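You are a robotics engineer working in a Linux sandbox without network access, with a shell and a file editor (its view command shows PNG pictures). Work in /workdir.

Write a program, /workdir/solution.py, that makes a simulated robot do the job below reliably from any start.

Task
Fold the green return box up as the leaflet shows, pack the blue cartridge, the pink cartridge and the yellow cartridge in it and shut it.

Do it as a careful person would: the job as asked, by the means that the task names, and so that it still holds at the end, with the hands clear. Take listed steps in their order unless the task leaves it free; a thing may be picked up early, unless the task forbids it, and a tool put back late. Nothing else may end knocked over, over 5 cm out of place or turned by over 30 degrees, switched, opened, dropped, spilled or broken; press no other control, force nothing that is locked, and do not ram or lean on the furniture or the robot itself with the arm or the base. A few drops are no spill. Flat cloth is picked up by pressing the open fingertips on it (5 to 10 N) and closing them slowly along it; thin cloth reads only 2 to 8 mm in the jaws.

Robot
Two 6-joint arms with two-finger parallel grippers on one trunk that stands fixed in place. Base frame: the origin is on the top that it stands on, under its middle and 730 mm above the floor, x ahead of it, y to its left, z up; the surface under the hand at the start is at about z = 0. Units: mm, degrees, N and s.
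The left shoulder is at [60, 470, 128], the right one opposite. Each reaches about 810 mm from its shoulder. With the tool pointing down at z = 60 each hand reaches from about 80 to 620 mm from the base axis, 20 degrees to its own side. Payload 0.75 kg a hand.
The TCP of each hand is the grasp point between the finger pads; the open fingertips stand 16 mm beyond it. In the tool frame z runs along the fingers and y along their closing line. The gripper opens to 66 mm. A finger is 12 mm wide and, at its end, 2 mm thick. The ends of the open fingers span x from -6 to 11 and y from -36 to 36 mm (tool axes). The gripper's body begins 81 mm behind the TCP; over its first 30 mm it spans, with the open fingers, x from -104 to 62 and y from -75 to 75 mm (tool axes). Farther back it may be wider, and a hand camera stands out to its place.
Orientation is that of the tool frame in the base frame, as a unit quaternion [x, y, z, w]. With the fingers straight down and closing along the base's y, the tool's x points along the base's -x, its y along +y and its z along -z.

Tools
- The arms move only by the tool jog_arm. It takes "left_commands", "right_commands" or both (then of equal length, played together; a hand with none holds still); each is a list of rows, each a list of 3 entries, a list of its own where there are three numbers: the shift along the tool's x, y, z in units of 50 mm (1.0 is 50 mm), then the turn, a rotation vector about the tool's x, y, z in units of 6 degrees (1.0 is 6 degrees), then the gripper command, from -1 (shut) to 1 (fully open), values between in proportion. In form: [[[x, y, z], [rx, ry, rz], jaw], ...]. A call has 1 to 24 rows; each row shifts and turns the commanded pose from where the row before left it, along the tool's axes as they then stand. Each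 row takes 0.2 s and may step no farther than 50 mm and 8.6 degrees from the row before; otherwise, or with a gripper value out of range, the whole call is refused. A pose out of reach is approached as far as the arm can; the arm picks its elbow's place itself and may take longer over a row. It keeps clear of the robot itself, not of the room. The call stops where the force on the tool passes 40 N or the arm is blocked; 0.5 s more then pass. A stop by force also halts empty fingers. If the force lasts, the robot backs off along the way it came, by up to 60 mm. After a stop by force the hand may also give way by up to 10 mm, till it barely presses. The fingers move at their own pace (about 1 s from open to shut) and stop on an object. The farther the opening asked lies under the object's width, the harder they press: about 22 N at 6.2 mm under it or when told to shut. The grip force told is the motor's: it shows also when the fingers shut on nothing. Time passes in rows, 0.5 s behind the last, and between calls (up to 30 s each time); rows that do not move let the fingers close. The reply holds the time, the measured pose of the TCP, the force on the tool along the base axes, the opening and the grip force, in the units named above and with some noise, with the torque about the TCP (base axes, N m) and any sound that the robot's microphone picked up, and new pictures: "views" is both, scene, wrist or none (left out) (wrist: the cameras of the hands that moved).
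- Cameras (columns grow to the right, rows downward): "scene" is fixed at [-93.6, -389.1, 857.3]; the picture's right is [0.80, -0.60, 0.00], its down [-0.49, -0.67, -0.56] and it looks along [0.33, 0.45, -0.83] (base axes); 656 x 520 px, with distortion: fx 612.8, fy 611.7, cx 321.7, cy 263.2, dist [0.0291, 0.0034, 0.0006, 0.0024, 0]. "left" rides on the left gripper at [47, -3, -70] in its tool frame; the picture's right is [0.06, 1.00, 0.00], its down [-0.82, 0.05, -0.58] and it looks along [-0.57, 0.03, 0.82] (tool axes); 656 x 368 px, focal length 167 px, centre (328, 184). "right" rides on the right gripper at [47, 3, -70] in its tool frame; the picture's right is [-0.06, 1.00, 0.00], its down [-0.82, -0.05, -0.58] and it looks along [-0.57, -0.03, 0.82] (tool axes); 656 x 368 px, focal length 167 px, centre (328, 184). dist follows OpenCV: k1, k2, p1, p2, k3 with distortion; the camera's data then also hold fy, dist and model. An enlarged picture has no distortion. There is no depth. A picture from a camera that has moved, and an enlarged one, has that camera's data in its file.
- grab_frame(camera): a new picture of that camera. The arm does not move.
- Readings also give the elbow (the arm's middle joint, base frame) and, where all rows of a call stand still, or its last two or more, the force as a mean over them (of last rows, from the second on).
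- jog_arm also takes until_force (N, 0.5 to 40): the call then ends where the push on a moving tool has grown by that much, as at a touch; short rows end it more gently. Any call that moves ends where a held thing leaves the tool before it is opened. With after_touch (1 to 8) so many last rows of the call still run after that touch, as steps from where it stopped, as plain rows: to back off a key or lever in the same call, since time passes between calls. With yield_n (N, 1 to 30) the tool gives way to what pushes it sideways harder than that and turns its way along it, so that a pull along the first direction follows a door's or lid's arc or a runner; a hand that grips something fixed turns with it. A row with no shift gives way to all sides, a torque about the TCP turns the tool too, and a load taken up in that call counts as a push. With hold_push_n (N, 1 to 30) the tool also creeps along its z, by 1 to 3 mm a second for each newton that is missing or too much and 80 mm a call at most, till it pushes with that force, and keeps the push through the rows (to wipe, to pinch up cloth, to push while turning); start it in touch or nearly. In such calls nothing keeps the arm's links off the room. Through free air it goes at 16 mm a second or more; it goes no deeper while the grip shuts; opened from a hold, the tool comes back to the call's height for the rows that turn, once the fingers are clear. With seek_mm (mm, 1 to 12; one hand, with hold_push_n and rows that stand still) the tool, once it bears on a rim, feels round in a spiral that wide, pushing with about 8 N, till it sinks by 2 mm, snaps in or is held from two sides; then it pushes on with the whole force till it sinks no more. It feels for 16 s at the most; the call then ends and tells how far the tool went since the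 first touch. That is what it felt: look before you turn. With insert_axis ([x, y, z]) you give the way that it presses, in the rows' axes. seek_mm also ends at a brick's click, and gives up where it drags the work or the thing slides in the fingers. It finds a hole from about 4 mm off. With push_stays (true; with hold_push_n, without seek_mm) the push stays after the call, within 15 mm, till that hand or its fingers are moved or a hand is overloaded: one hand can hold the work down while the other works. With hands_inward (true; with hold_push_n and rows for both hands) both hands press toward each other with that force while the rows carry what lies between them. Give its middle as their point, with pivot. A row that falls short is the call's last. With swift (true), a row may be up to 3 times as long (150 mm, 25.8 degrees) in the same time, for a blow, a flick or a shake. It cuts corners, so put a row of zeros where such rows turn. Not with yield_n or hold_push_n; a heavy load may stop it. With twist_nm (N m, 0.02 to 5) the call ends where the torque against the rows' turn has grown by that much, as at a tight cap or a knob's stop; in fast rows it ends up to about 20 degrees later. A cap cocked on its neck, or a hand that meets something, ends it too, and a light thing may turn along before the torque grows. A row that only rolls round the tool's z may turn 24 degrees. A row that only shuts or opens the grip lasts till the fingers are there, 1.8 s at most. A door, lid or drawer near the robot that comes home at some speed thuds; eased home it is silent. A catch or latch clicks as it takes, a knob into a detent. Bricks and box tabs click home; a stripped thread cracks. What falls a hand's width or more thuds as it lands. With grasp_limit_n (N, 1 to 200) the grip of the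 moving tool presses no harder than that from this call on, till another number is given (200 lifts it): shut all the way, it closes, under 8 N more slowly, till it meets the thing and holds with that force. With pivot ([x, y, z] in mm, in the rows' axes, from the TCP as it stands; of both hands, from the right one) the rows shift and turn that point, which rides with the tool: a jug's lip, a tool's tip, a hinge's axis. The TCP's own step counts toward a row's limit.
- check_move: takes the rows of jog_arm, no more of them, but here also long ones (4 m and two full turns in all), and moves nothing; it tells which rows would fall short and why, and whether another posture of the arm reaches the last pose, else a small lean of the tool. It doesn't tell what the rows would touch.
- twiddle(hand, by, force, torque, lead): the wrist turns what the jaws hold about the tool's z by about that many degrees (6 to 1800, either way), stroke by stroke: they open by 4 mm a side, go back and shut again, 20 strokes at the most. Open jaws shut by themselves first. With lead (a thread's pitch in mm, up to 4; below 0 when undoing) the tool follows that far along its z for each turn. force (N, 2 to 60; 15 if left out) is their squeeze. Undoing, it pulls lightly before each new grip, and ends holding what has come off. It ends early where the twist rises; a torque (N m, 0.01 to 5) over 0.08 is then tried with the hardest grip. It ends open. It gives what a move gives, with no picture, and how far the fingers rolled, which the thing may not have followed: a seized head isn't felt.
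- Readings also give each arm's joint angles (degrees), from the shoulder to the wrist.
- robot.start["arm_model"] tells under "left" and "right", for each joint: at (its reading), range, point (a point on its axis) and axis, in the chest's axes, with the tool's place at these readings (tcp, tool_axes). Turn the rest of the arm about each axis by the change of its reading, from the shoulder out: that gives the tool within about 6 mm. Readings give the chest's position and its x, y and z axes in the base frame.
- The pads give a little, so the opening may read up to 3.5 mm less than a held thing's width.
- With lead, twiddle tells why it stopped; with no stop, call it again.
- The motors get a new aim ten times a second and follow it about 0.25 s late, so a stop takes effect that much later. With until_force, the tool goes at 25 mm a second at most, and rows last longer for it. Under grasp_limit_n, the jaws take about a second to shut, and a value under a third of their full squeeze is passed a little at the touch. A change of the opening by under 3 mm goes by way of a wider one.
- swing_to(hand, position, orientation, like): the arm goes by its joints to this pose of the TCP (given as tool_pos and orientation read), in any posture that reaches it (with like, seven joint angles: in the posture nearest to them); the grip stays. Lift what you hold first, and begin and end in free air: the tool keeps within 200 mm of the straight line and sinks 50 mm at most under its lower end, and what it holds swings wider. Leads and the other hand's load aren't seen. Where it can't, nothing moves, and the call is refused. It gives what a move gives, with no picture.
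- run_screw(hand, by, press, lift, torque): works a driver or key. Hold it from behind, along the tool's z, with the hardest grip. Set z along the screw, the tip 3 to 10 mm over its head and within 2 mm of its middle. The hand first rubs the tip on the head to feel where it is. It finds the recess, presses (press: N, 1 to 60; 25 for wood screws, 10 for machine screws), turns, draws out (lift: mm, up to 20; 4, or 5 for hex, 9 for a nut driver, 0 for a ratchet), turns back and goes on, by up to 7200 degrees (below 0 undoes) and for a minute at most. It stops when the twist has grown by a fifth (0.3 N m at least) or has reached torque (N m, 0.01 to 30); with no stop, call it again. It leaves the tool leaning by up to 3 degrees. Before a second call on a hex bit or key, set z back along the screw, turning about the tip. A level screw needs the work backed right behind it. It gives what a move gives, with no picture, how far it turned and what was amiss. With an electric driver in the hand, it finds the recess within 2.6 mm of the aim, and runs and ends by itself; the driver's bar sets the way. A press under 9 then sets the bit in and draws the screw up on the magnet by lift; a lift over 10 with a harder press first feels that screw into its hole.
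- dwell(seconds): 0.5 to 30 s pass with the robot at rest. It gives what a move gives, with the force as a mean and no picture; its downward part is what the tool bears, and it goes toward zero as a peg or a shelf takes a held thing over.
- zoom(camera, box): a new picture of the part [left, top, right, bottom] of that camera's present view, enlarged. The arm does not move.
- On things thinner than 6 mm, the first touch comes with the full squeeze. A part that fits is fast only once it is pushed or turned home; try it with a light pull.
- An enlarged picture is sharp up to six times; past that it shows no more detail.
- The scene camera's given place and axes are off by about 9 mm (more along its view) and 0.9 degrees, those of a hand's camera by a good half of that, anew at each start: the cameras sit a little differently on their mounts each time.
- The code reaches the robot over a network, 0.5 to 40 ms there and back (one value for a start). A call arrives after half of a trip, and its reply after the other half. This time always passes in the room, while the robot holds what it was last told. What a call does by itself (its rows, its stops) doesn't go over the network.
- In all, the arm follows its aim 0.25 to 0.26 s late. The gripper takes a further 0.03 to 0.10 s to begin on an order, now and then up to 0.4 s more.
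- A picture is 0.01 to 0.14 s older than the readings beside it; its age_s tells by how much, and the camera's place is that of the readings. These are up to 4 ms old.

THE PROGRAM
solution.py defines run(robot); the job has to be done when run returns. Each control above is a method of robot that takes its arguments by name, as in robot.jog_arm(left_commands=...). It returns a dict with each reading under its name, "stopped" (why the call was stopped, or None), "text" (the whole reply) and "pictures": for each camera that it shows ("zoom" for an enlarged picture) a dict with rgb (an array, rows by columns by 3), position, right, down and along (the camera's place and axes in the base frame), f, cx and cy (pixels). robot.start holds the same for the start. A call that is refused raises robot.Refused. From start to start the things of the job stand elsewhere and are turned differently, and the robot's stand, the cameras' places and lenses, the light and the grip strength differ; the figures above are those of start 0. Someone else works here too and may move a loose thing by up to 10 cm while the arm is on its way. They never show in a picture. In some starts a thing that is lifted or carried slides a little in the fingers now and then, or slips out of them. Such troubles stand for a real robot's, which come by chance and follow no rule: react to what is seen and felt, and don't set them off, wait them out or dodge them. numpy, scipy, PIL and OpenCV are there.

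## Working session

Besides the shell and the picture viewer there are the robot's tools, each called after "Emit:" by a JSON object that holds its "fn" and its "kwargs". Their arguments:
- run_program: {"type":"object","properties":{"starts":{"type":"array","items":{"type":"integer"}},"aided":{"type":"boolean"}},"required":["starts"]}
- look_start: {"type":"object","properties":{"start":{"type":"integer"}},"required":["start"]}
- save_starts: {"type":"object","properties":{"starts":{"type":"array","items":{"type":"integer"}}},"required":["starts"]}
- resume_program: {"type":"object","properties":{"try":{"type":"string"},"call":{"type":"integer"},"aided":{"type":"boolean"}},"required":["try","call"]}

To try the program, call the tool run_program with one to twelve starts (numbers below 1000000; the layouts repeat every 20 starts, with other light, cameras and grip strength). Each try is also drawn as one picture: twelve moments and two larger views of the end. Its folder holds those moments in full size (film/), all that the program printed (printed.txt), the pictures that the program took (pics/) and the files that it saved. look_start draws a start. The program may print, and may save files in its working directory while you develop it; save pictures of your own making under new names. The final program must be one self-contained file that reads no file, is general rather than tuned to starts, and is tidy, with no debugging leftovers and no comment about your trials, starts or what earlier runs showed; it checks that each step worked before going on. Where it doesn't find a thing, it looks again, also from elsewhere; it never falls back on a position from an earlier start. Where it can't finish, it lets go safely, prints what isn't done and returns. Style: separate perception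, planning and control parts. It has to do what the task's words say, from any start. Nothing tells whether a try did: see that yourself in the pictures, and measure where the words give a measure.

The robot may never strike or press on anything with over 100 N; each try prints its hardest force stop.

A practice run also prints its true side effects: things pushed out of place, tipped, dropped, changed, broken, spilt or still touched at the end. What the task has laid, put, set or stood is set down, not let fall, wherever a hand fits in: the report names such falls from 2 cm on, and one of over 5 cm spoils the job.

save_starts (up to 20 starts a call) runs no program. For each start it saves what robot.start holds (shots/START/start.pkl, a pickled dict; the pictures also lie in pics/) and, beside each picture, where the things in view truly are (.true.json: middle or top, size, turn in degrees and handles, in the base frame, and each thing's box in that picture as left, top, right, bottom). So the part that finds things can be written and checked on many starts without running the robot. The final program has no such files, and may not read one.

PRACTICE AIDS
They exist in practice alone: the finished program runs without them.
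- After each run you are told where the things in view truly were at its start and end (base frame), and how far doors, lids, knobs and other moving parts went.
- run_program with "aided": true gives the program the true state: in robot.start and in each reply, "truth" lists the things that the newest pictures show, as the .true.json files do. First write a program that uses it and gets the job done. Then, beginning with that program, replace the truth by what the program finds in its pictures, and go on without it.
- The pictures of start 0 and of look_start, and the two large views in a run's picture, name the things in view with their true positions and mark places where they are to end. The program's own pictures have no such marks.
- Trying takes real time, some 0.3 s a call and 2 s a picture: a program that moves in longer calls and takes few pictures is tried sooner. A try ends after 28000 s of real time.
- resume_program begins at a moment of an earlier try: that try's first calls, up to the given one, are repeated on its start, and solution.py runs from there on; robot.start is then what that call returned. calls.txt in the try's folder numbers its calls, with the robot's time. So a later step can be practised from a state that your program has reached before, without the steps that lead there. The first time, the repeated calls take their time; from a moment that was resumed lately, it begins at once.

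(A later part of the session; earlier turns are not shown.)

```bash
cd /workdir && cat src/3vision.py
```

```text
# ---------------------------------------------------------------- perception

def camera_pose(picture):
    axes = np.stack([picture['right'], picture['down'], picture['along']], 1)
    return pose(nearest_rotation(axes), picture['position'])


class View:
    """A picture, the pose of its camera, and which pixels are green (1), bare (-1) or hidden by something (0).
    The screens are spheres that stand for the dark arms; the bare top is taken to be at least as bright as `light`."""

    def __init__(self, picture, camera, screens=(), light=0.0):
        self.camera = camera
        self.focal = np.array([picture['f'], picture.get('fy', picture['f'])])
        self.centre = np.array([picture['cx'], picture['cy']]) - 0.5
        rgb = np.ascontiguousarray(picture['rgb'], np.uint8)
        if 'dist' in picture:
            lens = np.array([[self.focal[0], 0, self.centre[0]], [0, self.focal[1], self.centre[1]], [0, 0, 1]])
            rgb = cv2.undistort(rgb, lens, np.asarray(picture['dist'], float))
        self.rgb = cv2.GaussianBlur(rgb.astype(np.float32), (0, 0), 0.6)
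        red, green, blue = cv2.split(self.rgb)
        tint = np.minimum((green - red) / (green + red + 10), (green - blue) / (green + blue + 10) + 0.05)
        value = self.rgb.max(2)
        self.bright = max(light, np.percentile(np.append(value[tint < 0.08], light), 85))
        self.green = tint - 0.085
        dark = np.full(value.shape, 0.4, np.float32)
        for *middle, radius in screens:
            depth = (middle - camera[:3, 3]) @ camera[:3, 2]
            if depth > 100:
                cv2.circle(dark, self.project(np.array(middle)).astype(int).tolist(),
                           int((radius + 22) * self.focal[0] / depth), 0.62, -1)
        covered = (self.green < 0) & ((value < dark * self.bright) | (blue > 1.15 * red) |
                                      (self.rgb.min(2) < 0.45 * value))
        covered = cv2.morphologyEx(covered.astype(np.uint8), cv2.MORPH_OPEN, np.ones((5, 5)))
        self.hidden = cv2.dilate(covered, np.ones((5, 5))).astype(np.float32)
        self.kind = np.where(self.green > 0, 1, self.hidden - 1).astype(np.float32)

    def project(self, points, camera=None):
        camera = self.camera if camera is None else camera
        local = (points - camera[:3, 3]) @ camera[:3, :3]
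        return local[..., :2] / np.maximum(local[..., 2:], 1e-3) * self.focal + self.centre

    def rays(self, pixels):
        return np.column_stack([(pixels - self.centre) / self.focal, np.ones(len(pixels))]) @ self.camera[:3, :3].T

    def on_level(self, pixels, height):
        rays = self.rays(pixels)
        return self.camera[:3, 3] + rays * ((height - self.camera[2, 3]) / np.minimum(rays[:, 2:], -1e-3))

    @staticmethod
    def sample(image, pixels, outside=0.0):
        """The image's values at these pixels."""
        if not pixels.size:
            return np.zeros(pixels.shape[:-1], np.float32)
        grid = np.clip(pixels, -9, 9999).astype(np.float32).reshape(len(pixels), -1, 2)
        return cv2.remap(image, grid, None, cv2.INTER_LINEAR, borderValue=outside).reshape(pixels.shape[:-1])


def sweep_poses(views, images, points, weights, xs, ys, yaws):
    """The planar pose at which the weighted points meet the highest values in the images, and that mean value."""
    shifts = np.array(list(product(xs, ys, [0])), np.float32)
    best = (-np.inf, None)
    for yaw in yaws:
        cloud = apply(turn(UP, yaw), points).astype(np.float32) + shifts[:, None]
        scores = sum(view.sample(image, view.project(cloud, view.camera.astype(np.float32))) @ weights
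                     for view, image in zip(views, images))
        if scores.max() > best[0]:
            best = (scores.max(), planar(*shifts[scores.argmax(), :2], yaw))
    return best[1], best[0] / weights[weights > 0].sum()


def search_pose(views, images, points, weights, near, reach, swing, step=12):
    """Coarse to fine search within `reach` mm and `swing` degrees of a planar pose."""
    pitch = step / 2
    while True:
        offsets = np.arange(-int(reach / step), int(reach / step) + 1) * step
        yaws = yaw_of(near) + np.arange(-int(swing / pitch), int(swing / pitch) + 1) * pitch
        blurred = [cv2.GaussianBlur(image, (0, 0), step / 5) for image in images]
        near, score = sweep_poses(views, blurred, points, weights, near[0, 3] + offsets, near[1, 3] + offsets, yaws)
        if step <= 3:
            return near, score
        reach, swing, step, pitch = 1.5 * step, min(swing, 1.5 * pitch), step / 2, pitch / 2


def search_box(box, views, reach, swing):
    """Where the box, folded as it is, covers most green and least bare top."""
    model = box.moved(np.eye(4))
    points = np.r_[model.surface()[::3], model.outline()[::2]]
    return box.moved(search_pose(views, [view.kind for view in views], points, np.ones(len(points), np.float32),
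                                 box.pose, reach, swing)[0])


def search_blank(view, near, reach, swing, step):
    """Where the flat blank covers green and has bare top around it."""
    around = (BLANK.edge_points + 14 * BLANK.edge_normals)[::4]
    around = np.insert(around[BLANK.panel_at(around) < 0], 2, 0, axis=1)
    inside = Box(np.eye(4)).surface()[::3]
    weights = np.r_[np.ones(len(inside)), -np.ones(len(around))].astype(np.float32)
    return search_pose([view], [view.kind], np.r_[inside, around], weights, near, reach, swing, step)


def find_blank(views):
    """The flat blank, looked for all over the first view and checked in the others; None if it is not there."""
    guesses = [search_blank(views[0], planar(220, 150, yaw), 260, 24, 16)[0] for yaw in range(0, 360, 45)]
    best = Box(max(guesses, key=lambda guess: sum(search_blank(view, guess, 48, 8, 8)[1] for view in views)))
    return best if (views[0].sample(views[0].kind, views[0].project(best.surface())) > 0).mean() > 0.3 else None


def find_leaflet(views):
    """The frame of the leaflet's lower edge, from the grid of green drawings on it; None if it is not in view."""
    big = [(u + a, 51 + b) for u in (-103, 103) for a in (-18, 0, 18) for b in (-20, 0, 20)]
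    small = [(u + a, v) for u in (-151, -50, 50, 151) for v in (140, 225) for a in (-12, 12)]
    blank = list(product((-190, -170, -30, 0, 30, 55, 155, 185), (20, 50, 80))) + \
        list(product((-203, -101, 0, 101, 203), (110, 143, 188, 260))) + list(product((-103, 103), (2, 100)))
    weights = np.r_[np.ones(len(big + small)), -1.2 * np.ones(len(blank))].astype(np.float32)
    images = [(view.green > -0.01).astype(np.float32) for view in views]
    place, score = search_pose(views, images, on_leaflet(big + small + blank), weights, planar(470, 150, 0), 420, 30)
    return place if score > 0.35 else None


Edges = namedtuple('Edges', 'panels points heights pixels normals')


def first_hits(frames, eye, rays):
    """How far along each ray the nearest panel lies, in lengths of the ray."""
    nearest = np.full(len(rays), np.inf)
    for number, frame in enumerate(frames):
        origin, ways = (eye - frame[:3, 3]) @ frame[:3, :3], rays @ frame[:3, :3]
        far = ((CARD if origin[2] > CARD / 2 else 0) - origin[2]) / np.where(ways[:, 2] == 0, 1e-9, ways[:, 2])
        hit = (far > 0) & (BLANK.panel_at(origin[:2] + far[:, None] * ways[:, :2]) == number)
        nearest[hit] = np.minimum(nearest[hit], far[hit])
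    return nearest


def expected_edges(box, view):
    """The edge points of the box at which the picture should turn from green to something else."""
    frames, eye = box.frames(), view.camera[:3, 3]
    panels, points, outward = BLANK.edge_panels, BLANK.edge_points, BLANK.edge_normals
    eyes = np.einsum('nij,ni->nj', frames[:, :3, :3], eye - frames[:, :3, 3])[panels]
    heights = np.where(eyes[:, 2] > CARD / 2, CARD, 0)
    spots, inside = (placed(frames, panels, points - inset * outward, heights) for inset in (0, 1.5))
    pixels = view.project(spots)
    along = view.project(placed(frames, panels, points + outward[:, ::-1] * (1, -1), heights)) - pixels
    normals = along[:, ::-1] * (1, -1) / np.maximum(np.linalg.norm(along, axis=1, keepdims=True), 1e-6)
    depth = ((pixels - view.project(inside)) * normals).sum(1)
    normals *= np.sign(depth)[:, None]
    rim = ((view.project(placed(frames, panels, points, CARD - heights)) - pixels) * normals).sum(1)
    keep = (view.sample(view.hidden, pixels, 1.0) < 0.5) & (np.abs(depth) > 0.12)
    index = np.flatnonzero(keep)
    distance = np.linalg.norm(inside[index] - eye, axis=1)
    seen = (1 - first_hits(frames, eye, inside[index] - eye)) * distance < 1.5
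    free = np.isinf(first_hits(frames, eye, view.rays(pixels[index] + 2.5 * normals[index])))
    cut, rim = BLANK.edge_cut[index], rim[index]
    index = index[seen & ((free & (cut | (rim < 0.5))) | (cut & (rim > 1.0)))]
    return Edges(panels[index], points[index], heights[index], pixels[index], normals[index])


def edge_offsets(view, edges, reach):
    """How far along its normal each edge shows in the picture (pixels); NaN where it does not."""
    marks = np.arange(-reach, reach + 0.1, 0.5)
    lines = edges.pixels[:, None] + marks[:, None] * edges.normals[:, None]
    green, hidden = view.sample(view.green, lines), view.sample(view.hidden, lines, 1.0)
    ends = (green[:, :-1] > 0) & (green[:, 1:] <= 0) & (hidden[:, 1:] < 0.5)
    offsets = np.where(ends, marks[:-1] + 0.5 * green[:, :-1] / np.maximum(green[:, :-1] - green[:, 1:], 1e-6), np.inf)
    offsets = offsets[np.arange(len(offsets)), np.abs(offsets).argmin(1)]
    return np.where(np.isfinite(offsets), offsets, np.nan)


def matched_edges(box, view, reach):
    """The expected edges that show, each with the pixel where it does."""
    edges = expected_edges(box, view)
    offsets = edge_offsets(view, edges, reach)
    edges = edges._replace(pixels=edges.pixels + offsets[:, None] * edges.normals)
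    return Edges(*(part[np.isfinite(offsets)] for part in edges))


def misfit(view, edges, frames, camera):
    pixels = view.project(placed(frames, edges.panels, edges.points, edges.heights), camera)
    return ((pixels - edges.pixels) * edges.normals).sum(1)


def softened(errors, scale):
    """Residuals whose squares grow only slowly past `scale`."""
    return np.sign(errors) * scale * np.sqrt(np.log1p((errors / scale) ** 2))


def support(box, views, panels=NAMES):
    """How many edge points of these panels show where they should, and how many points speak against them."""
    numbers = [NAMES.index(name) for name in panels]
    found = missing = 0.0
    for view in views:
        edges = expected_edges(box, view)
        offsets = edge_offsets(view, edges, 3)[np.isin(edges.panels, numbers)]
        fits = np.nan_to_num(np.exp(-(offsets / 2.2) ** 4))
        faces = view.project(box.surface()[np.isin(BLANK.face_panels, numbers)])
        found += fits.sum()
        missing += (1 - fits).sum() + 3 * (view.sample(view.kind, faces) < -0.9).sum()
    return found, missing


def cover(box, view, pitch=12):
    """How much more green than bare top the box covers in the view, in squares of `pitch` mm."""
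    eye = view.camera[:3, 3]
    toward = apply(box.pose, (0, 50, 40)) - eye
    across = np.linalg.svd([toward])[2][1:]
    rays = toward + np.mgrid[-240:241:pitch, -240:241:pitch].reshape(2, -1).T @ across
    return view.sample(view.kind, view.project(eye + rays[np.isfinite(first_hits(box.frames(), eye, rays))])).sum()


def carried_by(name):
    """A panel and all that hang on it."""
    return [name] + [far for child in NAMES if PANELS[child].parent == name for far in carried_by(child)]


def scan_creases(box, views, ranges, step):
    """The box with these creases, the first of which carries the others, at the angles that the views bear out best."""
    def score(option):
        found, missing = support(option, views, carried_by(next(iter(ranges))))
        covered = sum(cover(option, view) for view in views) if len(ranges) > 1 else 0
        return found - 0.4 * missing + covered - 0.04 * sum(abs(option[name] - box[name]) for name in ranges)

    grid = product(*(np.arange(low, high + 1, step) for low, high in ranges.values()))
    return max([box] + [box.folded(dict(zip(ranges, angles))) for angles in grid], key=score)


def refine_box(box, views, doubts, reaches=(9, 6, 4, 2.5, 2.5)):
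    """Fit the box's pose and the creases in `doubts` (name: degrees) to the edges."""
    spread = np.r_[8, 8, 4, 1.0, 0.4, list(doubts.values())]

    def model(values):
        return Box(box.pose @ planar(*values[:3]), {**box.angles, **{
            name: box[name] + change for name, change in zip(doubts, values[5:])}})

    def residuals(scaled):
        values = scaled * spread
        frames = shift(z=values[3]) @ model(values).frames()
        errors = [misfit(view, edges, frames, view.camera) + values[4] for view, edges in zip(views, matches)]
        return np.r_[softened(np.concatenate(errors), reach / 3) / 1.5, scaled]

    scaled = np.zeros(len(spread))
    for reach in reaches:
        matches = [matched_edges(model(scaled * spread), view, reach) for view in views]
        scaled = least_squares(residuals, scaled, max_nfev=5).x
    return model(scaled * spread)


def fit_box(box, views, ranges):
    """The box as the views show it, and whether it fits them."""
    if ranges:
        box = refine_box(box, views, {}, (9, 5))
    wide = {name: ranges[name] for name in NAMES if name in ranges and ranges[name][1] - ranges[name][0] > 85}
    if len(wide) == 2:
        box = scan_creases(box, views, wide, 5.0)
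    for name in ranges:
        box = scan_creases(box, views, {name: ranges[name]}, 3.0)
    box = refine_box(box, views, {name: 5.0 if name in ranges else 2.0 for name in NAMES
                                  if name in ranges or box[name] not in (0, 90)})
    scores = [support(box, [view]) for view in views]
    return box, any(found > 60 and found > ratio * missing
                    for (found, missing), ratio in [(np.sum(scores, 0), 0.7), *product(scores, [2])])


def fit_camera(box, view):
    """The edges of the flat blank in a view whose camera is known only roughly; None if too few show."""
    start = box.pose @ inverse(search_blank(view, box.pose, 64, 16, 8)[0]) @ view.camera
    frames, values = box.frames(), np.zeros(6)
    for reach in (12, 9, 6, 4, 3, 2, 2):
        view.camera = start @ nudge(values)
        edges = matched_edges(box, view, reach)
        values = least_squares(lambda v: np.r_[softened(misfit(view, edges, frames, start @ nudge(v)), reach / 3),
                                               v / (12, 12, 12, 3, 3, 3)], values, max_nfev=6).x
    view.camera = start @ nudge(values)
    found, missing = support(box, [view])
    return matched_edges(box, view, 2) if found > 70 and found > 1.3 * missing else None


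Shot = namedtuple('Shot', 'batch camera view edges')
SPREADS = {'scene': [8, 8, 8, 0.7, 0.7, 0.7],
           **dict.fromkeys(HANDS, [1.2, 1.2, 1.2, 1.5, 1.5, 2.5, 6, 6, 6, 0.6, 0.6, 0.6])}


def calibrate(places, shots):
    """From batches of pictures of the flat blank: its place in each batch, the errors of the cameras and of the
    arms' readings, and how ill each picture fits. A shot's camera is a function of those errors."""
    spread = np.r_[np.concatenate(list(SPREADS.values())), 0.4, [30, 30, 10] * len(places)]

    def unpack(scaled):
        *errors, fringe, moves = np.split(scaled * spread, np.cumsum([*map(len, SPREADS.values()), 1]))
        return [place @ planar(*move) for place, move in zip(places, moves.reshape(-1, 3))], \
            dict(zip(SPREADS, errors)), fringe

    def misfits(scaled):
        found, errors, fringe = unpack(scaled)
        return [misfit(shot.view, shot.edges, np.repeat([found[shot.batch]], len(NAMES), 0), shot.camera(errors)) +
                fringe for shot in shots]

    scaled = np.zeros(len(spread))
    for scale in (20, 3, 1):
        scaled = least_squares(lambda v: np.r_[softened(np.concatenate(misfits(v)), scale) / 3, v], scaled,
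                               max_nfev=12).x
    return *unpack(scaled)[:2], [np.mean(np.abs(values)) for values in misfits(scaled)]


HUES = {'blue': 205, 'pink': 325, 'yellow': 47}
BEARINGS = np.array([(cosd(a), sind(a)) for a in range(0, 360, 10)])


def coloured_patches(view, colour):
    """The pixels of each patch of this colour, together with the white label that it frames."""
    hue, saturation, value = cv2.split(cv2.cvtColor(view.rgb, cv2.COLOR_RGB2HSV))
    bare = view.kind < -0.9
    plain, bright = (np.median(image[bare]) if bare.any() else 0 for image in (saturation, value))
    least = max(0.5, plain + 0.17) if colour == 'yellow' else 0.25
    painted = (np.abs(wrap(hue - HUES[colour])) < 22) & (saturation > least) & (value > 0.4 * bright)
    count, labels = cv2.connectedComponents(cv2.dilate(painted.astype(np.uint8), np.ones((5, 5))))
    _, whites = cv2.connectedComponents(((saturation < 0.3) & (value > 1.25 * bright)).astype(np.uint8))
    areas, patches = np.bincount(whites.ravel()), []
    for label in range(1, count):
        patch = painted & (labels == label)
        if (saturation[patch] > 0.45).sum() > 25:
            touching = np.unique(whites[labels == label])
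            patch |= np.isin(whites, touching[areas[touching] < 1.5 * patch.sum()])
            patches.append(np.argwhere(patch)[:, ::-1].astype(float))
    return patches


def cartridge_sightings(view, colour):
    """Each patch of this colour with the cartridge that fits its outline best: (misfit in mm, cartridge)."""
    sightings = []
    for pixels in coloured_patches(view, colour):
        (x, y), (a, b), yaw = cv2.minAreaRect(view.on_level(pixels, 10)[:, :2].astype(np.float32))
        if not (20 < max(a, b) < 170 and -80 < x < 640 and abs(y) < 520):
            continue
        reach = (pixels @ BEARINGS.T).max(0) + 0.5
        scale = np.linalg.norm(view.camera[:3, 3] - (x, y, 0)) / view.focal[0]
        for size, handicap in ((CARTRIDGE, 0.0), (CARTRIDGE[[0, 2, 1]], 1.5)):
            corners = np.array(list(product((-0.5, 0.5), (-0.5, 0.5), (0, 1)))) * size

            def errors(v):
                return ((view.project(apply(planar(*v[:3]), corners)) @ BEARINGS.T).max(0) - reach) * scale - v[3]
            fits = [least_squares(lambda v: np.r_[errors(v), 2 * v[3]], [x, y, yaw + quarter, 0], max_nfev=15)
                    for quarter in (0, 90)]
            best = min(fits, key=lambda fit: fit.cost)
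            sightings.append((np.sqrt(np.mean(best.fun ** 2)) + handicap, Cartridge(planar(*best.x[:3]), size)))
    return sightings


class Eyes:
    """Takes the pictures and keeps what is known of the room up to date."""

    def __init__(self, robot, arms, room):
        self.robot, self.arms, self.room = robot, arms, room
        self.errors = {name: np.zeros(len(spread)) for name, spread in SPREADS.items()}
        self.places, self.shots = [], []
        self.light = {name: 0.85 * View(picture, camera_pose(picture)).bright
                      for name, picture in robot.start['pictures'].items()}

    def camera_of(self, picture, arm=None):
        """Where the camera of this picture was, as a function of the errors."""
        given = camera_pose(picture)
        if arm is None:
            there = shift(*given[:3, 3])
            return lambda errors: there @ nudge(errors['scene']) @ inverse(there) @ given
        joints, mount = arm.measured, inverse(arm.reading) @ given
        return lambda errors: arm.chain.forward(joints + np.radians(errors[arm.hand][:6])) @ mount @ \
            nudge(errors[arm.hand][6:])

    def view_of(self, picture, arm=None):
        screens = np.concatenate([other.spheres() for other in self.arms if other is not arm])
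        return View(picture, self.camera_of(picture, arm)(self.errors), screens,
                    self.light[arm.hand if arm else 'scene'])

    def picture(self, arm=None, around=None):
        """A new picture of a hand's camera or of the scene's, the latter enlarged around the points given."""
        if around is not None:
            whole = self.view_of(self.robot.start['pictures']['scene'])
            pixels = whole.project(around)
            middle, half = (pixels.max(0) + pixels.min(0)) / 2, np.maximum(np.ptp(pixels, axis=0) / 2 + 25, 60)
            low, high = np.maximum(middle - half, 0), np.minimum(middle + half, whole.kind.shape[::-1])
            if np.all(high - low > 60):
                return self.robot.zoom(camera='scene', box=np.r_[low, high].astype(int).tolist())['pictures']['zoom']
        name = 'scene' if arm is None else arm.hand
        return self.robot.grab_frame(camera=name)['pictures'][name]

    def view(self, arm=None, around=None):
        return self.view_of(self.picture(arm, around), arm)

    def find_all(self, views):
        """Look for the blank, the leaflet and the cartridges; the scene's view comes first."""
        self.room.box = self.room.box or find_blank(views)
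        leaflet = find_leaflet(views)
        self.room.leaflet = self.room.leaflet if leaflet is None else leaflet
        for colour in COLOURS:
            self.find_cartridge(colour, views[:1], 7) or self.find_cartridge(colour, views[1:], 5)

    def find_cartridge(self, colour, views, tolerance):
        """Whether the cartridge shows with an outline that is off by no more than `tolerance` mm."""
        sightings = [sighting for view in views for sighting in cartridge_sightings(view, colour)]
        error, cartridge = min(sightings, key=lambda sighting: sighting[0], default=(np.inf, None))
        if error < tolerance:
            self.room.cartridges[colour] = cartridge
        note_cartridge(self, colour, views, error, cartridge)  # DEV
        return error < tolerance

    def shows_contents(self, views):
        """Whether a patch of a cartridge's colour, wider than the card's cut edges, shows within the box."""
        patches = [cv2.minAreaRect(apply(inverse(self.room.box.pose), view.on_level(pixels, 15))[:, :2].astype('f'))
                   for view in views for colour in COLOURS for pixels in coloured_patches(view, colour)]
        return any(abs(x) < 80 and abs(y) < 60 and min(size) > 14 for (x, y), size, _ in patches)

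    def begin_batch(self):
        self.places.append(self.room.box.pose)

    def shoot(self, arm=None):
        """Add a picture of the flat blank to the batch; whether it could be used."""
        picture = self.picture(arm, None if arm else self.room.box.outline())
        view = self.view_of(picture, arm)
        edges = fit_camera(self.room.box, view)
        if edges is not None:
            self.shots.append(Shot(len(self.places) - 1, self.camera_of(picture, arm), view, edges))
        note_shot(self, arm, picture, edges)  # DEV
        return edges is not None

    def end_batch(self):
        """Calibrate on all the pictures that agree; whether the batch was sound. An unsound one is dropped."""
        batch = len(self.places) - 1
        misfits = calibrate(self.places, self.shots)[2]
        good = [shot for shot, error in zip(self.shots, misfits) if error < 1.6]
        sound = sum(shot.batch == batch for shot in good) >= max(6, 0.75 * sum(s.batch == batch for s in self.shots))
        self.shots = [shot for shot in good if sound or shot.batch != batch]
        if sound:
            self.places, self.errors, _ = calibrate(self.places, self.shots)
            self.room.box = Box(self.places[-1])
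            for arm in self.arms:
                arm.offsets = np.radians(self.errors[arm.hand][:6])
        note_calibration(self, misfits, sound)  # DEV
        return sound

    def look(self, arms, ranges=None):
        """Fit the box to new pictures, with the creases in `ranges` (name: lowest and highest angle) unknown."""
        ranges = ranges or {}
        views = [self.view(around=self.room.box.outline())] + [self.view(arm) for arm in arms]
        box, fits = fit_box(self.room.box, views, ranges)
        if not fits:
            views[0] = self.view()
            box, fits = fit_box(search_box(self.room.box, views, 144, 42), views, ranges)
        note_look(self, views, ranges, box, fits)  # DEV
        if not fits:
            raise Trouble('the box does not show as expected')
        self.room.box = box
        return views
```

```bash
cd /workdir && cat src/6skills.py
```

```text
class Skills:
    """Single things that the hands do, each with a look before it. Poses are given in the box's frame."""

    def __init__(self, robot):
        self.robot = robot
        self.room = Room()
        self.hands = Hands(robot)
        self.eyes = Eyes(robot, self.hands.arms, self.room)
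        self.roles = {}
        self.wished = self.stage = None
        self.unsure = {}

    @property
    def box(self):
        return self.room.box

    def is_rolled(self):
        return self.box['front'] > 75 and self.box['top'] + self.box['inner'] > 160

    # ---- getting about

    def go(self, arm, *poses, **how):
        self.hands.move({arm: [self.box.pose @ M for M in poses]}, **how)

    def travel(self, arm, goal, opening=None):
        """Through free air to these joint angles."""
        if goal is None:
            raise Trouble(f'the {arm.hand} arm cannot reach there')
        arm.opening = arm.opening if opening is None else opening
        obstacles = np.r_[self.room.everything(), self.hands.other(arm).spheres()]
        self.hands.swing(arm, plan_route(arm, goal, max(arm.opening, arm.width), obstacles))

    def go_home(self, *arms):
        for arm in arms:
            if not arm.at_home():
                self.travel(arm, arm.home)

    def make_way(self, arm, poses, opening):
        """Send the other arm home if it idles near these poses (base frame)."""
        other = self.hands.other(arm)
        wanted = np.concatenate([hand_spheres(M, opening) for M in [between(arm.goal, poses[0], 0.5), *poses]])
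        if not other.push.any() and gap(wanted, other.spheres()) < 25:
            self.go_home(other)

    def approach(self, stroke, holding=None, ready=False):
        """Bring the hand to the stroke's first pose and look at the box from there; the arm and its flip.
        The other hand is to make the stroke `holding`, or is `ready` for its own, or else makes way."""
        arm = self.roles[stroke.role]
        other = self.hands.other(arm)
        options = {flip: [self.box.pose @ M for M in stroke.poses(flip)] for flip in stroke.flips}
        others = other.spheres() if holding is None else \
            hand_spheres(self.box.pose @ holding.poses(holding.flips[0])[1], holding.opening)
        flip = choose_grip(arm, options, stroke.opening, self.room, others)
        if not ready:
            self.make_way(arm, options[flip], stroke.opening)
        self.travel(arm, arm.chain.posture(options[flip][0]), stroke.opening)
        before = self.box.pose
        self.look()
        distance, angle = apart(before, self.box.pose)
        if distance > 25 or angle > 8:
            raise Trouble('the box has moved')
        self.go(arm, stroke.poses(flip)[0])
        return arm, flip

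    # ---- looking

    def expect(self, name, angle, low, high):
        """Note where a crease should now stand, and between which angles the next look is to search for it."""
        self.room.box = self.box.folded({name: angle})
        self.unsure[name] = (low, high)

    def expect_roll(self, front, top, inner):
        self.expect('front', front, 0, 100)
        self.expect('top', top, 20, 100)
        self.expect('inner', inner, 0, 120)

    def expect_lid(self, back, lid, flap):
        self.expect('back', back, 0, 95)
        self.expect('lid', lid, -15, 100)
        self.expect('flap', flap, min(flap, 68) - 6, flap + 12)

    def look(self):
        try:
            views = self.eyes.look([arm for arm in self.hands.arms if not arm.at_home()], self.unsure)
        except Trouble:
            if self.is_rolled() and not self.hands.clicks:  # an unlocked front wall may have sprung open
                self.expect_roll(52, 46, 74)
            raise
        self.unsure = {}
        return views

    def look_from(self, arm, target, view):
        """Point the hand's camera at a target (base frame); whether it can be done."""
        M = viewpoint(arm, target, view, self.room.everything())
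        if M is not None:
            self.make_way(arm, [M], 66)
            self.travel(arm, arm.chain.posture(M), 66)
        return M is not None

    def inspect(self, role, point):
        """Look at the box from above this point of it."""
        self.look_from(self.roles[role], apply(self.box.pose, point), (10, 0, 0, 330 if self.unsure else 230))
        return self.look()

    def search(self):
        """Views of the top from the scene's camera and then from all over it."""
        self.go_home(*self.hands.arms)
        yield self.eyes.view()
        for x, y in product((300, 120, 450), (0, -250, 250)):
            arm = min(self.hands.arms, key=lambda arm: abs(arm.chain.shoulder[1] - y))
            if self.look_from(arm, np.array([x, y, 0.0]), (15, 0, 0, 330)):
                yield self.eyes.view(arm)

    def calibrate(self, views, least):
        """Picture the flat blank from many sides, till each arm has `least` good pictures, to learn their errors."""
        self.go_home(*self.hands.arms)
        self.eyes.begin_batch()
        if not self.eyes.shoot():
            self.room.box = find_blank([self.eyes.view()]) or self.box
        counts = []
        for arm in self.hands.arms:
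            counts.append(sum(self.look_from(arm, apply(self.box.pose, (0, 20 + view[4], 0)), view) and
                              self.eyes.shoot(arm) for view in views))
            self.go_home(arm)
        self.eyes.shoot()
        if not self.eyes.end_batch() or min(counts) < least:
            raise Trouble('the pictures of the blank do not agree')

    # ---- placing the box

    def set_stage(self, wished, strokes):
        """Bring the box to where the strokes have room, as near the place wished as may be."""
        askew = wrap(yaw_of(self.box.pose) - yaw_of(wished))
        self.wished = wished
        goal = choose_stage(wished @ turn(UP, askew if abs(askew) < 6 else 0), strokes, self.roles, self.room)
        self.stage, slide = goal, self.tow if self.box['front'] > 80 else self.drag
        for _ in range(5):
            before = self.box.pose
            if not slide(goal):
                return
            if slide == self.tow and np.all(np.less(apart(before, self.box.pose), (4, 2))):
                break
        if np.any(np.greater(apart(self.box.pose, goal), (40, 10))) and \
                room_at(self.box.pose, strokes, self.roles, self.room) < -10:
            raise Trouble('the box does not follow the hands')
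        self.stage = self.box.pose

    def make_room(self, *strokes):
        """See to it that the box stands where the strokes can be made and that no cartridge is in their way."""
        distance, angle = apart(self.box.pose, self.stage)
        if distance > 45 or angle > 10 or room_at(self.box.pose, strokes, self.roles, self.room) < 8:
            self.set_stage(self.wished, strokes)
        self.clear_away(np.concatenate([stroke_spheres(self.box.pose, stroke) for stroke in strokes]))

    def clear_way(self, places):
        self.clear_away(np.concatenate([self.box.moved(place).spheres() for place in places]))

    def tow(self, goal):
        """Take the box by its front wall toward the goal; whether that was needed."""
        places = slide_path(self.room, goal)
        if np.all(np.less(apart(self.box.pose, places[-1]), (10, 4))):
            return False
        self.clear_way(places)
        stroke = max((tow_stroke(role, places) for role in self.roles),
                     key=lambda stroke: room_at(self.box.pose, [stroke], self.roles, self.room, 12))
        arm, flip = self.approach(stroke)
        _, grip, *way, above = stroke.poses(flip)
        self.go(arm, grip, step=10, free=True)
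        self.hands.settle(arm, 1.5)
        self.hands.grip(arm, 0)
        self.go(arm, *way, step=12, angle=3)
        self.hands.settle(arm, 2)
        self.hands.grip(arm, stroke.opening)
        self.go(arm, above)
        self.room.box = self.box.moved(places[-1])
        self.look()
        return True

    def drag(self, goal):
        """Fingertips press on the card and take the box toward the goal; whether that was needed and could be done."""
        places, strokes = plan_drag(self.room, self.roles, goal)
        if not places:
            return False
        self.clear_way(places)
        arms = [self.hold(stroke, 11, ready=False) for stroke in strokes]
        ways = {arm: [shift(z=apply(arm.goal, TIP)[2] - CARD) @ places[0] @ M for M in stroke.poses(1)[2:]]
                for arm, stroke in zip(arms, strokes)}
        self.room.box = self.box.moved(places[-1])
        pulls = {arm: arm.push + 5 * unit(apply(way[-1], TIP) - apply(way[-2], TIP)) for arm, way in ways.items()}
        self.hands.move(ways, step=10, angle=3, push=pulls)
        log('drag', places[-1][:2, 3], yaw_of(places[-1]), *[arm.miss for arm in arms], truth_now())  # DEV
        for arm in arms:
            self.hands.move({arm: [shift(z=2) @ arm.actual]}, rows=3, push={arm: np.zeros(3)})
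            self.hands.rise(arm, 100)
        self.look()
        return True

    # ---- cartridges

    def find(self, colour):
        self.room.cartridges.pop(colour, None)
        for view in self.search():
            if self.eyes.find_cartridge(colour, [view], 7):
                return
        raise Trouble(f'the {colour} cartridge is not to be seen')

    def clear_away(self, zone):
        for colour in COLOURS:
            if colour in self.room.cartridges and not self.room.packed(colour) and \
                    gap(self.room.cartridges[colour].spheres(), zone) < 14:
                self.carry(colour, parking_places(self.room, colour, zone))

    def plan_carry(self, colour, places, tilt):
        """An arm, its grip, and its poses over and at the first of the places that it can serve."""
        lying, furniture = self.room.cartridges[colour].pose, self.room.furniture()

        def best(arm, options, opening):
            options = {key: poses for key, poses in options.items() if clearance(arm, poses, opening, furniture)[0] > 8}
            return choose_grip(arm, options, opening, self.room, self.hands.other(arm).spheres()) if options else None

        for pitches, role in product(((0,), (20, -20), (35, -35)), ('front', 'rear')):
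            arm = self.roles[role]
            key = best(arm, {key: setting_down(lying, grasping(*key)) for key in product((1, -1), pitches)}, 60)
            for place in places if key else ():
                ends = {way: setting_down(place @ turn(UP, 90 - 90 * way), grasping(*key), tilt * way)
                        for way in (1, -1)}
                way = np.linalg.norm(place[:3, 3] - arm.chain.shoulder) < 720 and best(arm, ends, 45)
                if way:
                    return arm, grasping(*key), ends[way]
        raise Trouble(f'the {colour} cartridge is out of reach')

    def still_there(self, arm, colour, place, tolerance):
        """Whether the hand's camera sees the cartridge at this place, within so many mm and degrees."""
        if not self.eyes.find_cartridge(colour, [self.eyes.view(arm)], 4):
            del self.room.cartridges[colour]
            return False
        return max(apart(self.room.cartridges[colour].lying_like(place), place)) < tolerance

    def reach_for(self, arm, colour, grip):
        """Bring the open jaws round a cartridge, unless it turns out to lie elsewhere; whether that was done."""
        lying = self.room.cartridges[colour].pose
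        self.travel(arm, arm.chain.posture(setting_down(lying, grip)[0]), 60)
        if not self.still_there(arm, colour, lying, 22):
            return False
        cartridge = self.room.cartridges[colour]
        lying = cartridge.lying_like(lying)
        self.hands.move({arm: [lying @ grip @ shift(z=-back) for back in (85, 36)]}, step=12, free=True)
        self.hands.settle(arm, 1.5)
        if not self.still_there(arm, colour, lying, 8):
            self.hands.rise(arm, 80)
            return False
        self.room.cartridges[colour] = cartridge
        self.hands.move({arm: [lying @ grip]}, step=8)
        return True

    def carry(self, colour, places, tilt=0.0):
        """Pick a cartridge up and set it down at one of the places (base frame)."""
        for _ in range(4):
            if colour not in self.room.cartridges:
                self.find(colour)
            arm, grip, (above, down) = self.plan_carry(colour, places, tilt)
            self.make_way(arm, [*setting_down(self.room.cartridges[colour].pose, grip), above, down], 60)
            if self.reach_for(arm, colour, grip):
                break
        else:
            raise Trouble(f'the {colour} cartridge is not where it was seen')
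        cartridge = self.room.cartridges[colour]
        self.hands.grip(arm, 0)
        if abs(arm.width + 2 - cartridge.size[1]) > 6:
            raise Trouble(f'the {colour} cartridge is not in the jaws')
        arm.load = self.room.cartridges.pop(colour)
        self.hands.rise(arm, 45)
        self.travel(arm, arm.chain.posture(above))
        self.hands.settle(arm, 1.5)
        self.hands.move({arm: [down @ shift(z=-22)]}, step=10, free=True)
        self.hands.settle(arm)
        self.hands.move({arm: [down]}, step=4, push={arm: -3 * UP})
        if arm.width < cartridge.size[1] - 8:
            raise Trouble(f'the {colour} cartridge has slipped out')
        self.hands.grip(arm, cartridge.size[1] + 5)
        arm.load = None
        self.hands.move({arm: [down @ shift(z=-15), above]}, step=10, push={arm: np.zeros(3)})
        placed_at = down @ inverse(grip)
        self.room.cartridges[colour] = cartridge._replace(pose=planar(*placed_at[:2, 3], yaw_of(placed_at)))
        if not self.eyes.find_cartridge(colour, [self.eyes.view(arm)], 7):
            self.find(colour)

    # ---- creases

    def hold(self, stroke, force=20, ready=True):
        """Press the box down, as a rule while the other hand is `ready` to work on it; the arm."""
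        arm, flip = self.approach(stroke, ready=ready)
        bearing = stroke.poses(flip)[1]
        self.go(arm, shift(z=16) @ bearing, step=12, free=True)
        self.go(arm, shift(z=5) @ bearing, step=3, free=True)
        self.hands.settle(arm, 1.5)
        if not self.hands.press(arm, force):
            raise Trouble('the holding hand has missed the box')
        return arm

    def start_crease(self, name):
        for _ in range(4):
            if self.box[name] < 10:
                self.pry(name)
        if self.box[name] < 10:
            raise Trouble(f'the {name} has not come up')

    def pry(self, name):
        """Squeeze a flat panel between its crease and its edge, and so bend it up."""
        stroke = pry_stroke(name)
        self.make_room(stroke)
        arm, flip = self.approach(stroke)

        def jaws(height, angle):
            return prying(name, flip, pry_spot(name) + UP * height, angle, stroke.opening)

        self.go(arm, jaws(22, -6), step=12, free=True)
        self.go(arm, jaws(arm.ground + 11, -6), step=3, free=True)
        self.hands.settle(arm)
        self.go(arm, jaws(arm.ground - 1 + stroke.opening * sind(6), -6), step=2, rows=3, push={arm: -7 * UP})
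        self.hands.press(arm, 8, 6)
        table = arm.tip_heights()[::flip][1]
        self.go(arm, jaws(table + 2.8, 0), rows=4, push={arm: -23 * UP})
        card, angle = arm.tip_heights()[::flip][0], 0.0
        for _ in range(4):
            slit = arm.tip_heights()[::flip][1] - table - 0.3
            if abs(slit) < 0.25:
                break
            angle -= 0.9 * np.degrees(slit / stroke.opening)
            self.go(arm, jaws(card, angle), rows=2)
        self.expect(name, 0, 0, 30)
        self.hands.grip(arm, PANELS[name].width - 6)
        width = arm.width
        spot = apply(inverse(self.box.pose) @ arm.goal, (2.5, -flip * width / 2, 16))
        self.go(arm, *(prying(name, flip, spot, a, width) for a in np.linspace(angle, 40, 14)))
        caught = arm.squeeze > 2
        log('pry', name, flip, 'table', table, 'card', card, 'angle', angle, 'width', width, arm.width, arm.squeeze)  # DEV
        self.hands.wait(3)
        self.hands.grip(arm, min(66, stroke.opening + 4))
        self.hands.move({arm: [shift(z=3) @ arm.goal]}, rows=2, push={arm: np.zeros(3)})
        self.go(arm, prying(name, flip, spot + 70 * UP, 10, width))
        arm.ground = (arm.ground + min(table, card - 2.5)) / 2
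        self.expect(name, 18 if caught else 0, 0, 30)
        self.look()

    def fold(self, name, aim):
        """Push a panel over to this angle and keep it there till the crease has set."""
        first = min(self.box[name], 90) if self.box[name] > 30 else 17
        stroke, holding = fold_stroke(name, first), fold_holder(name)
        self.make_room(stroke, holding)
        arm, flip = self.approach(stroke, holding)
        holder = self.hold(holding)

        def finger(angle, out=0, up=0):
            return folding(name, flip, first, angle, out, up)

        self.go(arm, finger(first, 13, 10), free=True)
        self.go(arm, finger(first, 13), step=4, free=True)
        self.hands.settle(arm)
        trim = arm.trim
        self.expect(name, 0.56 * aim + 4, 0, 0.56 * aim + 13)
        self.go(arm, finger(first, 4), *map(finger, np.linspace(first, aim, int((aim - first) / 6) + 2)))
        self.hands.settle(arm)
        log('fold', name, aim, arm.miss, truth_now())  # DEV
        self.hands.wait(8)
        arm.trim = trim
        self.go(arm, *map(finger, np.linspace(aim, aim / 2, 8)[1:]), finger(aim / 2, 8), finger(aim / 2, 8, 60))
        for ear in carried_by(name)[1:]:
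            self.expect(ear, -28, *EAR_BENT_BACK)
        self.look()
        self.hands.rise(holder, 100)

    def turn_ear(self, name, aim):
        """Pinch an ear, roll it in to this angle and keep it there till the crease has set."""
        side = PANELS[name].parent
        stroke, holding = ear_stroke(name, min(self.box[side], 88), self.box[name]), ear_holder(name)
        self.make_room(stroke, holding)
        if self.box[name] < 0:
            self.expect(name, self.box[name], *EAR_BENT_BACK)
        arm, flip = self.approach(stroke, holding)
        holder = self.hold(holding)

        def pinch(angle, height=44):
            return ear_pinch(name, flip, min(self.box[side], 88), angle, height)

        first = self.box[name]
        self.go(arm, pinch(first, 75), pinch(first), step=10, free=True)
        self.hands.settle(arm)
        self.hands.grip(arm, 0, limit=8)
        angle = first
        if arm.width > 1:
            angle = 92
            self.expect(name, first, -45, 110)
            self.go(arm, *map(pinch, np.linspace(first, aim, 24)[1:]), angle=8)
            log('ear', name, aim, arm.width, arm.miss, truth_now())  # DEV
            if arm.width > 1:
                self.expect(name, 0.4 * aim + 28, 0.4 * aim + 22, 0.4 * aim + 34)
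            self.hands.wait(7)
            self.go(arm, *map(pinch, np.linspace(aim, angle, 9)[1:]), angle=8)
        else:
            log('ear missed', name, first, truth_now())  # DEV
            self.expect(name, -28, -48, 110)
        self.hands.grip(arm, 22)
        self.go(arm, pinch(angle, 115))
        self.look()
        self.hands.rise(holder, 100)

    def brake(self, arm, flip):
        """Scoop the inner wall up, pinch it over its crease, and bend the wall's top."""
        inner = self.box['inner']
        entry, into = brake_entry(inner), forward(45)[0]
        self.go(arm, scooping(flip, entry + (0, -25, 8), 45, 40), free=True)
        self.go(arm, scooping(flip, entry - 18 * Y, 45, 40), step=4, free=True)
        self.hands.settle(arm)
        self.go(arm, scooping(flip, entry, 45, 40), *(scooping(flip, front_edge(wall, inner + 12) - 12 * into, 45, 40)
                                                      for wall in np.linspace(0, 24, 5)), step=6)
        self.go(arm, scooping(flip, on_front(27, WALL + 0.3, 1.5), 45, 40), step=6)
        arm.opening = 0
        self.go(arm, scooping(flip, on_front(27, WALL + 0.3, 1.5), 45, 3), rows=5)
        self.hands.grip(arm, 0)
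        self.expect('front', 14, 0, 40)
        self.expect('top', 56, 0, 80)
        self.expect('inner', 15, 15, 15)
        self.go(arm, *(braking(flip, *stop) for stop in steps([(27, 45), (18, 60), (12, 80), (8, 100), (8, 112)], 4)))
        log('brake', arm.width, arm.miss, truth_now())  # DEV
        self.hands.wait(8)
        self.go(arm, *(braking(flip, *stop) for stop in steps([(8, 112), (15, 90)], 4)))
        self.hands.grip(arm, 24)
        self.go(arm, shift(z=80) @ braking(flip, 15, 90))
        self.look()

    def cup(self, arm, flip, pin):
        """Raise the front wall, turn the inner wall over the ears and squeeze the two together."""
        arm.opening = 44
        self.go(arm, *CUP.poses(flip)[:2], free=True)
        self.go(arm, scooping(flip, (0, -160, 14), 56, 44), step=4, free=True)
        self.hands.settle(arm)
        self.expect_roll(86, 76, 103)
        for point, tilt, arm.opening in RAISING:
            self.go(arm, scooping(flip, point, tilt, arm.opening), step=4, angle=3)
        log('raised', arm.miss, truth_now())  # DEV
        M, arm.opening = cupping(flip, 105, 35, 42)
        self.go(arm, M, step=4, rows=3)
        self.hands.rise(pin, 40)
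        self.hands.move({pin: [shift(*self.box.pose[:3, :3] @ (0, 70, 60)) @ pin.goal]})
        for angle, height in ((120, 30), (135, 26), (150, 22), (160, 19)):
            M, arm.opening = cupping(flip, angle, height)
            self.go(arm, M, step=4, rows=3)
        log('cupped', arm.width, arm.miss, truth_now())  # DEV
        self.go(arm, straddling(flip, 28, 1), step=3)
        self.squeeze(arm, flip)
        self.unsure = {}

    def squeeze(self, arm, flip):
        """Squeeze the inner wall against the front wall; then slide down on it, to draw its tabs into their slots."""
        trim = arm.trim
        self.hands.settle(arm, 1.5)
        arm.opening = 0
        self.go(arm, straddling(flip, 14), rows=4)
        self.hands.grip(arm, 0)
        log('squeezed', arm.width, arm.miss, tabs())  # DEV
        for lower in (0, 2, 3):
            if arm.width > 13:
                self.hands.wait(8)
                log(' waited', arm.width, arm.miss, truth_now())  # DEV
            if arm.width > 13:
                self.go(arm, *(straddling(flip, 20, tilt=tilt) for tilt in (-10, 8, -10, 0)), angle=3)
                log(' rocked', arm.width, arm.miss, truth_now())  # DEV
            if arm.width > 13:
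                self.hands.grip(arm, 34)
                self.go(arm, straddling(flip, 34, -lower), rows=3)
                self.hands.grip(arm, 0)
                log(' again', arm.width, arm.miss, truth_now())  # DEV
        arm.trim, thickness = trim, arm.width
        if thickness < 13:
            self.hands.grip(arm, 0, limit=6)
            log(' light', arm.width, arm.squeeze, arm.miss, tabs())  # DEV
            self.go(arm, straddling(flip, 8, -5), rows=5, push={arm: -18 * UP})
            log(' drawn', arm.width, arm.squeeze, arm.miss, tabs())  # DEV
            self.hands.grip(arm, 14)
            log(' loosed', arm.width, arm.miss, tabs())  # DEV
            self.go(arm, shift(y=-2) @ straddling(flip, 14, 2), rows=3, push={arm: np.zeros(3)})
            log(' up', arm.width, arm.miss, tabs())  # DEV
        self.hands.grip(arm, 28 if thickness < 13 else 60)
        self.hands.rise(arm, 110)
        if thickness > 13:
            raise Trouble('the inner wall has not gone down')

    def lock(self, x):
        """Press on the front wall's top, so that the tabs snap into the floor."""
        arm, flip = self.approach(LOCK)
        self.go(arm, shift(x, 0, 11) @ LOCK.poses(flip)[1], step=8, free=True)
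        self.hands.settle(arm)
        for force in (12, 20, 28):
            self.hands.press(arm, force)
        log('lock', arm.tip_heights(), self.hands.clicks, truth_now())  # DEV
        self.hands.rise(arm, 110)

    def lift_lid(self):
        """Lift the lid by its flap, so that it stays clear of the top."""
        stroke = lift_stroke(self.box['flap'])
        self.make_room(stroke, RIM_PIN)
        arm, flip = self.approach(stroke, RIM_PIN)
        holder, flap = self.hold(RIM_PIN, 15), self.box['flap']
        self.go(arm, flap_pinch(flip, flap, 0), step=8, free=True)
        self.hands.settle(arm)
        self.hands.grip(arm, 0, limit=12)
        self.expect('back', 20, 0, 45)
        self.go(arm, *(flap_pinch(flip, flap, back) for back in np.linspace(0, 52, 5)[1:]), step=6)
        log('lifted', arm.width, arm.miss, truth_now())  # DEV
        self.hands.wait(4)
        self.go(arm, *(flap_pinch(flip, flap, back) for back in np.linspace(52, 31, 4)[1:]))
        self.hands.grip(arm, 26)
        self.go(arm, flap_pinch(flip, flap, 31, 90))
        self.expect('lid', -2, -15, 15)
        self.expect('flap', flap - 5, flap - 14, flap + 4)
        self.look()
        self.hands.rise(holder, 120)

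    def push_lid(self, lid):
        """From behind, push the back wall upright and the lid to this angle; the arm, its flip, and the holder."""
        now = self.box['back'], self.box['lid']
        self.make_room(push_stroke(*now), RIM_PIN)
        arm, flip = self.approach(push_stroke(*now), RIM_PIN)
        holder = self.hold(RIM_PIN, 15)
        below = now[0] - 5, now[1]
        self.go(arm, lid_pushing(flip, *below, 32), lid_pushing(flip, *below, 14), step=8, free=True)
        stops = [stop for stop in ((25, 2), (40, 8), (60, 15), (90, 18)) if sum(now) + 5 < sum(stop) < 90 + lid]
        self.expect_lid(45, 5, self.box['flap'])
        self.go(arm, lid_pushing(flip, *below), lid_pushing(flip, *now), step=8)
        log(' under', arm.miss, forces(), truth_now())  # DEV
        if SNAP: snap(self)  # DEV
        self.go(arm, *(lid_pushing(flip, *stop) for stop in steps([now, *stops, (90, lid)], 5)), step=8)
        log('pushed', arm.miss, truth_now())  # DEV
        return arm, flip, holder

    def tuck(self, arm, flip, guide):
        """Lower the lid while the guiding fingertip leads the flap in behind the front wall."""
        way = np.sign((inverse(self.box.pose) @ guide.goal)[1, 1])
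        self.hands.move({guide: [shift(z=2) @ guide.goal]}, rows=2, push={guide: np.zeros(3)})
        self.hands.move({guide: [guide.goal @ shift(z=-60)]})
        self.go(arm, lid_pushing(flip, 90, 56), step=4, push={arm: -4 * UP})
        log('lowered', arm.miss, forces(), truth_now())  # DEV
        if arm.miss[2] < -9:
            raise Trouble('the lid does not come down')
        flap = min(self.box['flap'], 68)
        self.go(guide, tucking(way, 54, flap, 25, 16), tucking(way, 54, flap, 8, 16))
        self.go(guide, *(tucking(way, 54, angle, 0, below) for angle, below in
                         np.linspace((flap, 16), (tucked_flap(54), 9), 6)), step=6)
        log('swept', guide.miss, arm.miss, forces(), truth_now())  # DEV
        self.go(guide, tucking(way, 54, tucked_flap(54)), step=4)
        log('risen', guide.miss, arm.miss, forces(), truth_now())  # DEV
        if SNAP: snap(self)  # DEV
        for lids in np.linspace(56, 77, 7)[1:].reshape(3, 2):
            self.hands.move({guide: [self.box.pose @ tucking(way, lid, tucked_flap(lid)) for lid in lids],
                             arm: [self.box.pose @ lid_pushing(flip, 90, lid) for lid in lids]}, step=6)
            log('tuck', lids, guide.miss, arm.miss, forces(), truth_now())  # DEV
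            if arm.miss[2] < -9: snap(self)  # DEV
        if arm.miss[2] < -11:
            self.go(arm, lid_pushing(flip, 90, 56), lid_pushing(flip, 90, 40), step=8)
            raise Trouble('the flap has not gone in')
        self.expect_lid(88, 92, 86)
        leaving = inverse(self.box.pose) @ guide.goal
        self.go(guide, shift(0, -25, 8) @ leaving, shift(0, -60, 30) @ leaving)
        self.go(arm, *(lid_pushing(flip, 90, lid) for lid in np.linspace(77, 90, 8)), step=8)
        self.hands.press(arm, 8, 8)
        log('shut', arm.tip_heights(), truth_now())  # DEV
        self.hands.wait(8)
        self.hands.rise(arm, 190)

    # ---- after a mishap

    def let_go(self):
        """Set down what is held, open the jaws and draw back."""
        for arm in self.hands.arms:
            if arm.at_home():
                continue
            with suppress(Trouble):
                if arm.load and arm.width > 8:
                    self.hands.move({arm: [shift(z=min(0, 12 - apply(arm.actual, TIP)[2])) @ arm.actual]}, step=5)
            opening, arm.load = arm.width + 10 if arm.load else 14 + 2.5 * arm.width, None
            with suppress(Trouble):
                self.hands.grip(arm, min(66, opening))
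                self.hands.move({arm: [shift(z=3) @ arm.actual]}, rows=2, push={arm: np.zeros(3)})
                self.hands.move({arm: [shift(z=10) @ arm.goal @ shift(z=-back) for back in (10, 60)]}, step=10)
        for arm in self.hands.arms * 2:
            with suppress(Trouble):
                self.go_home(arm)
```

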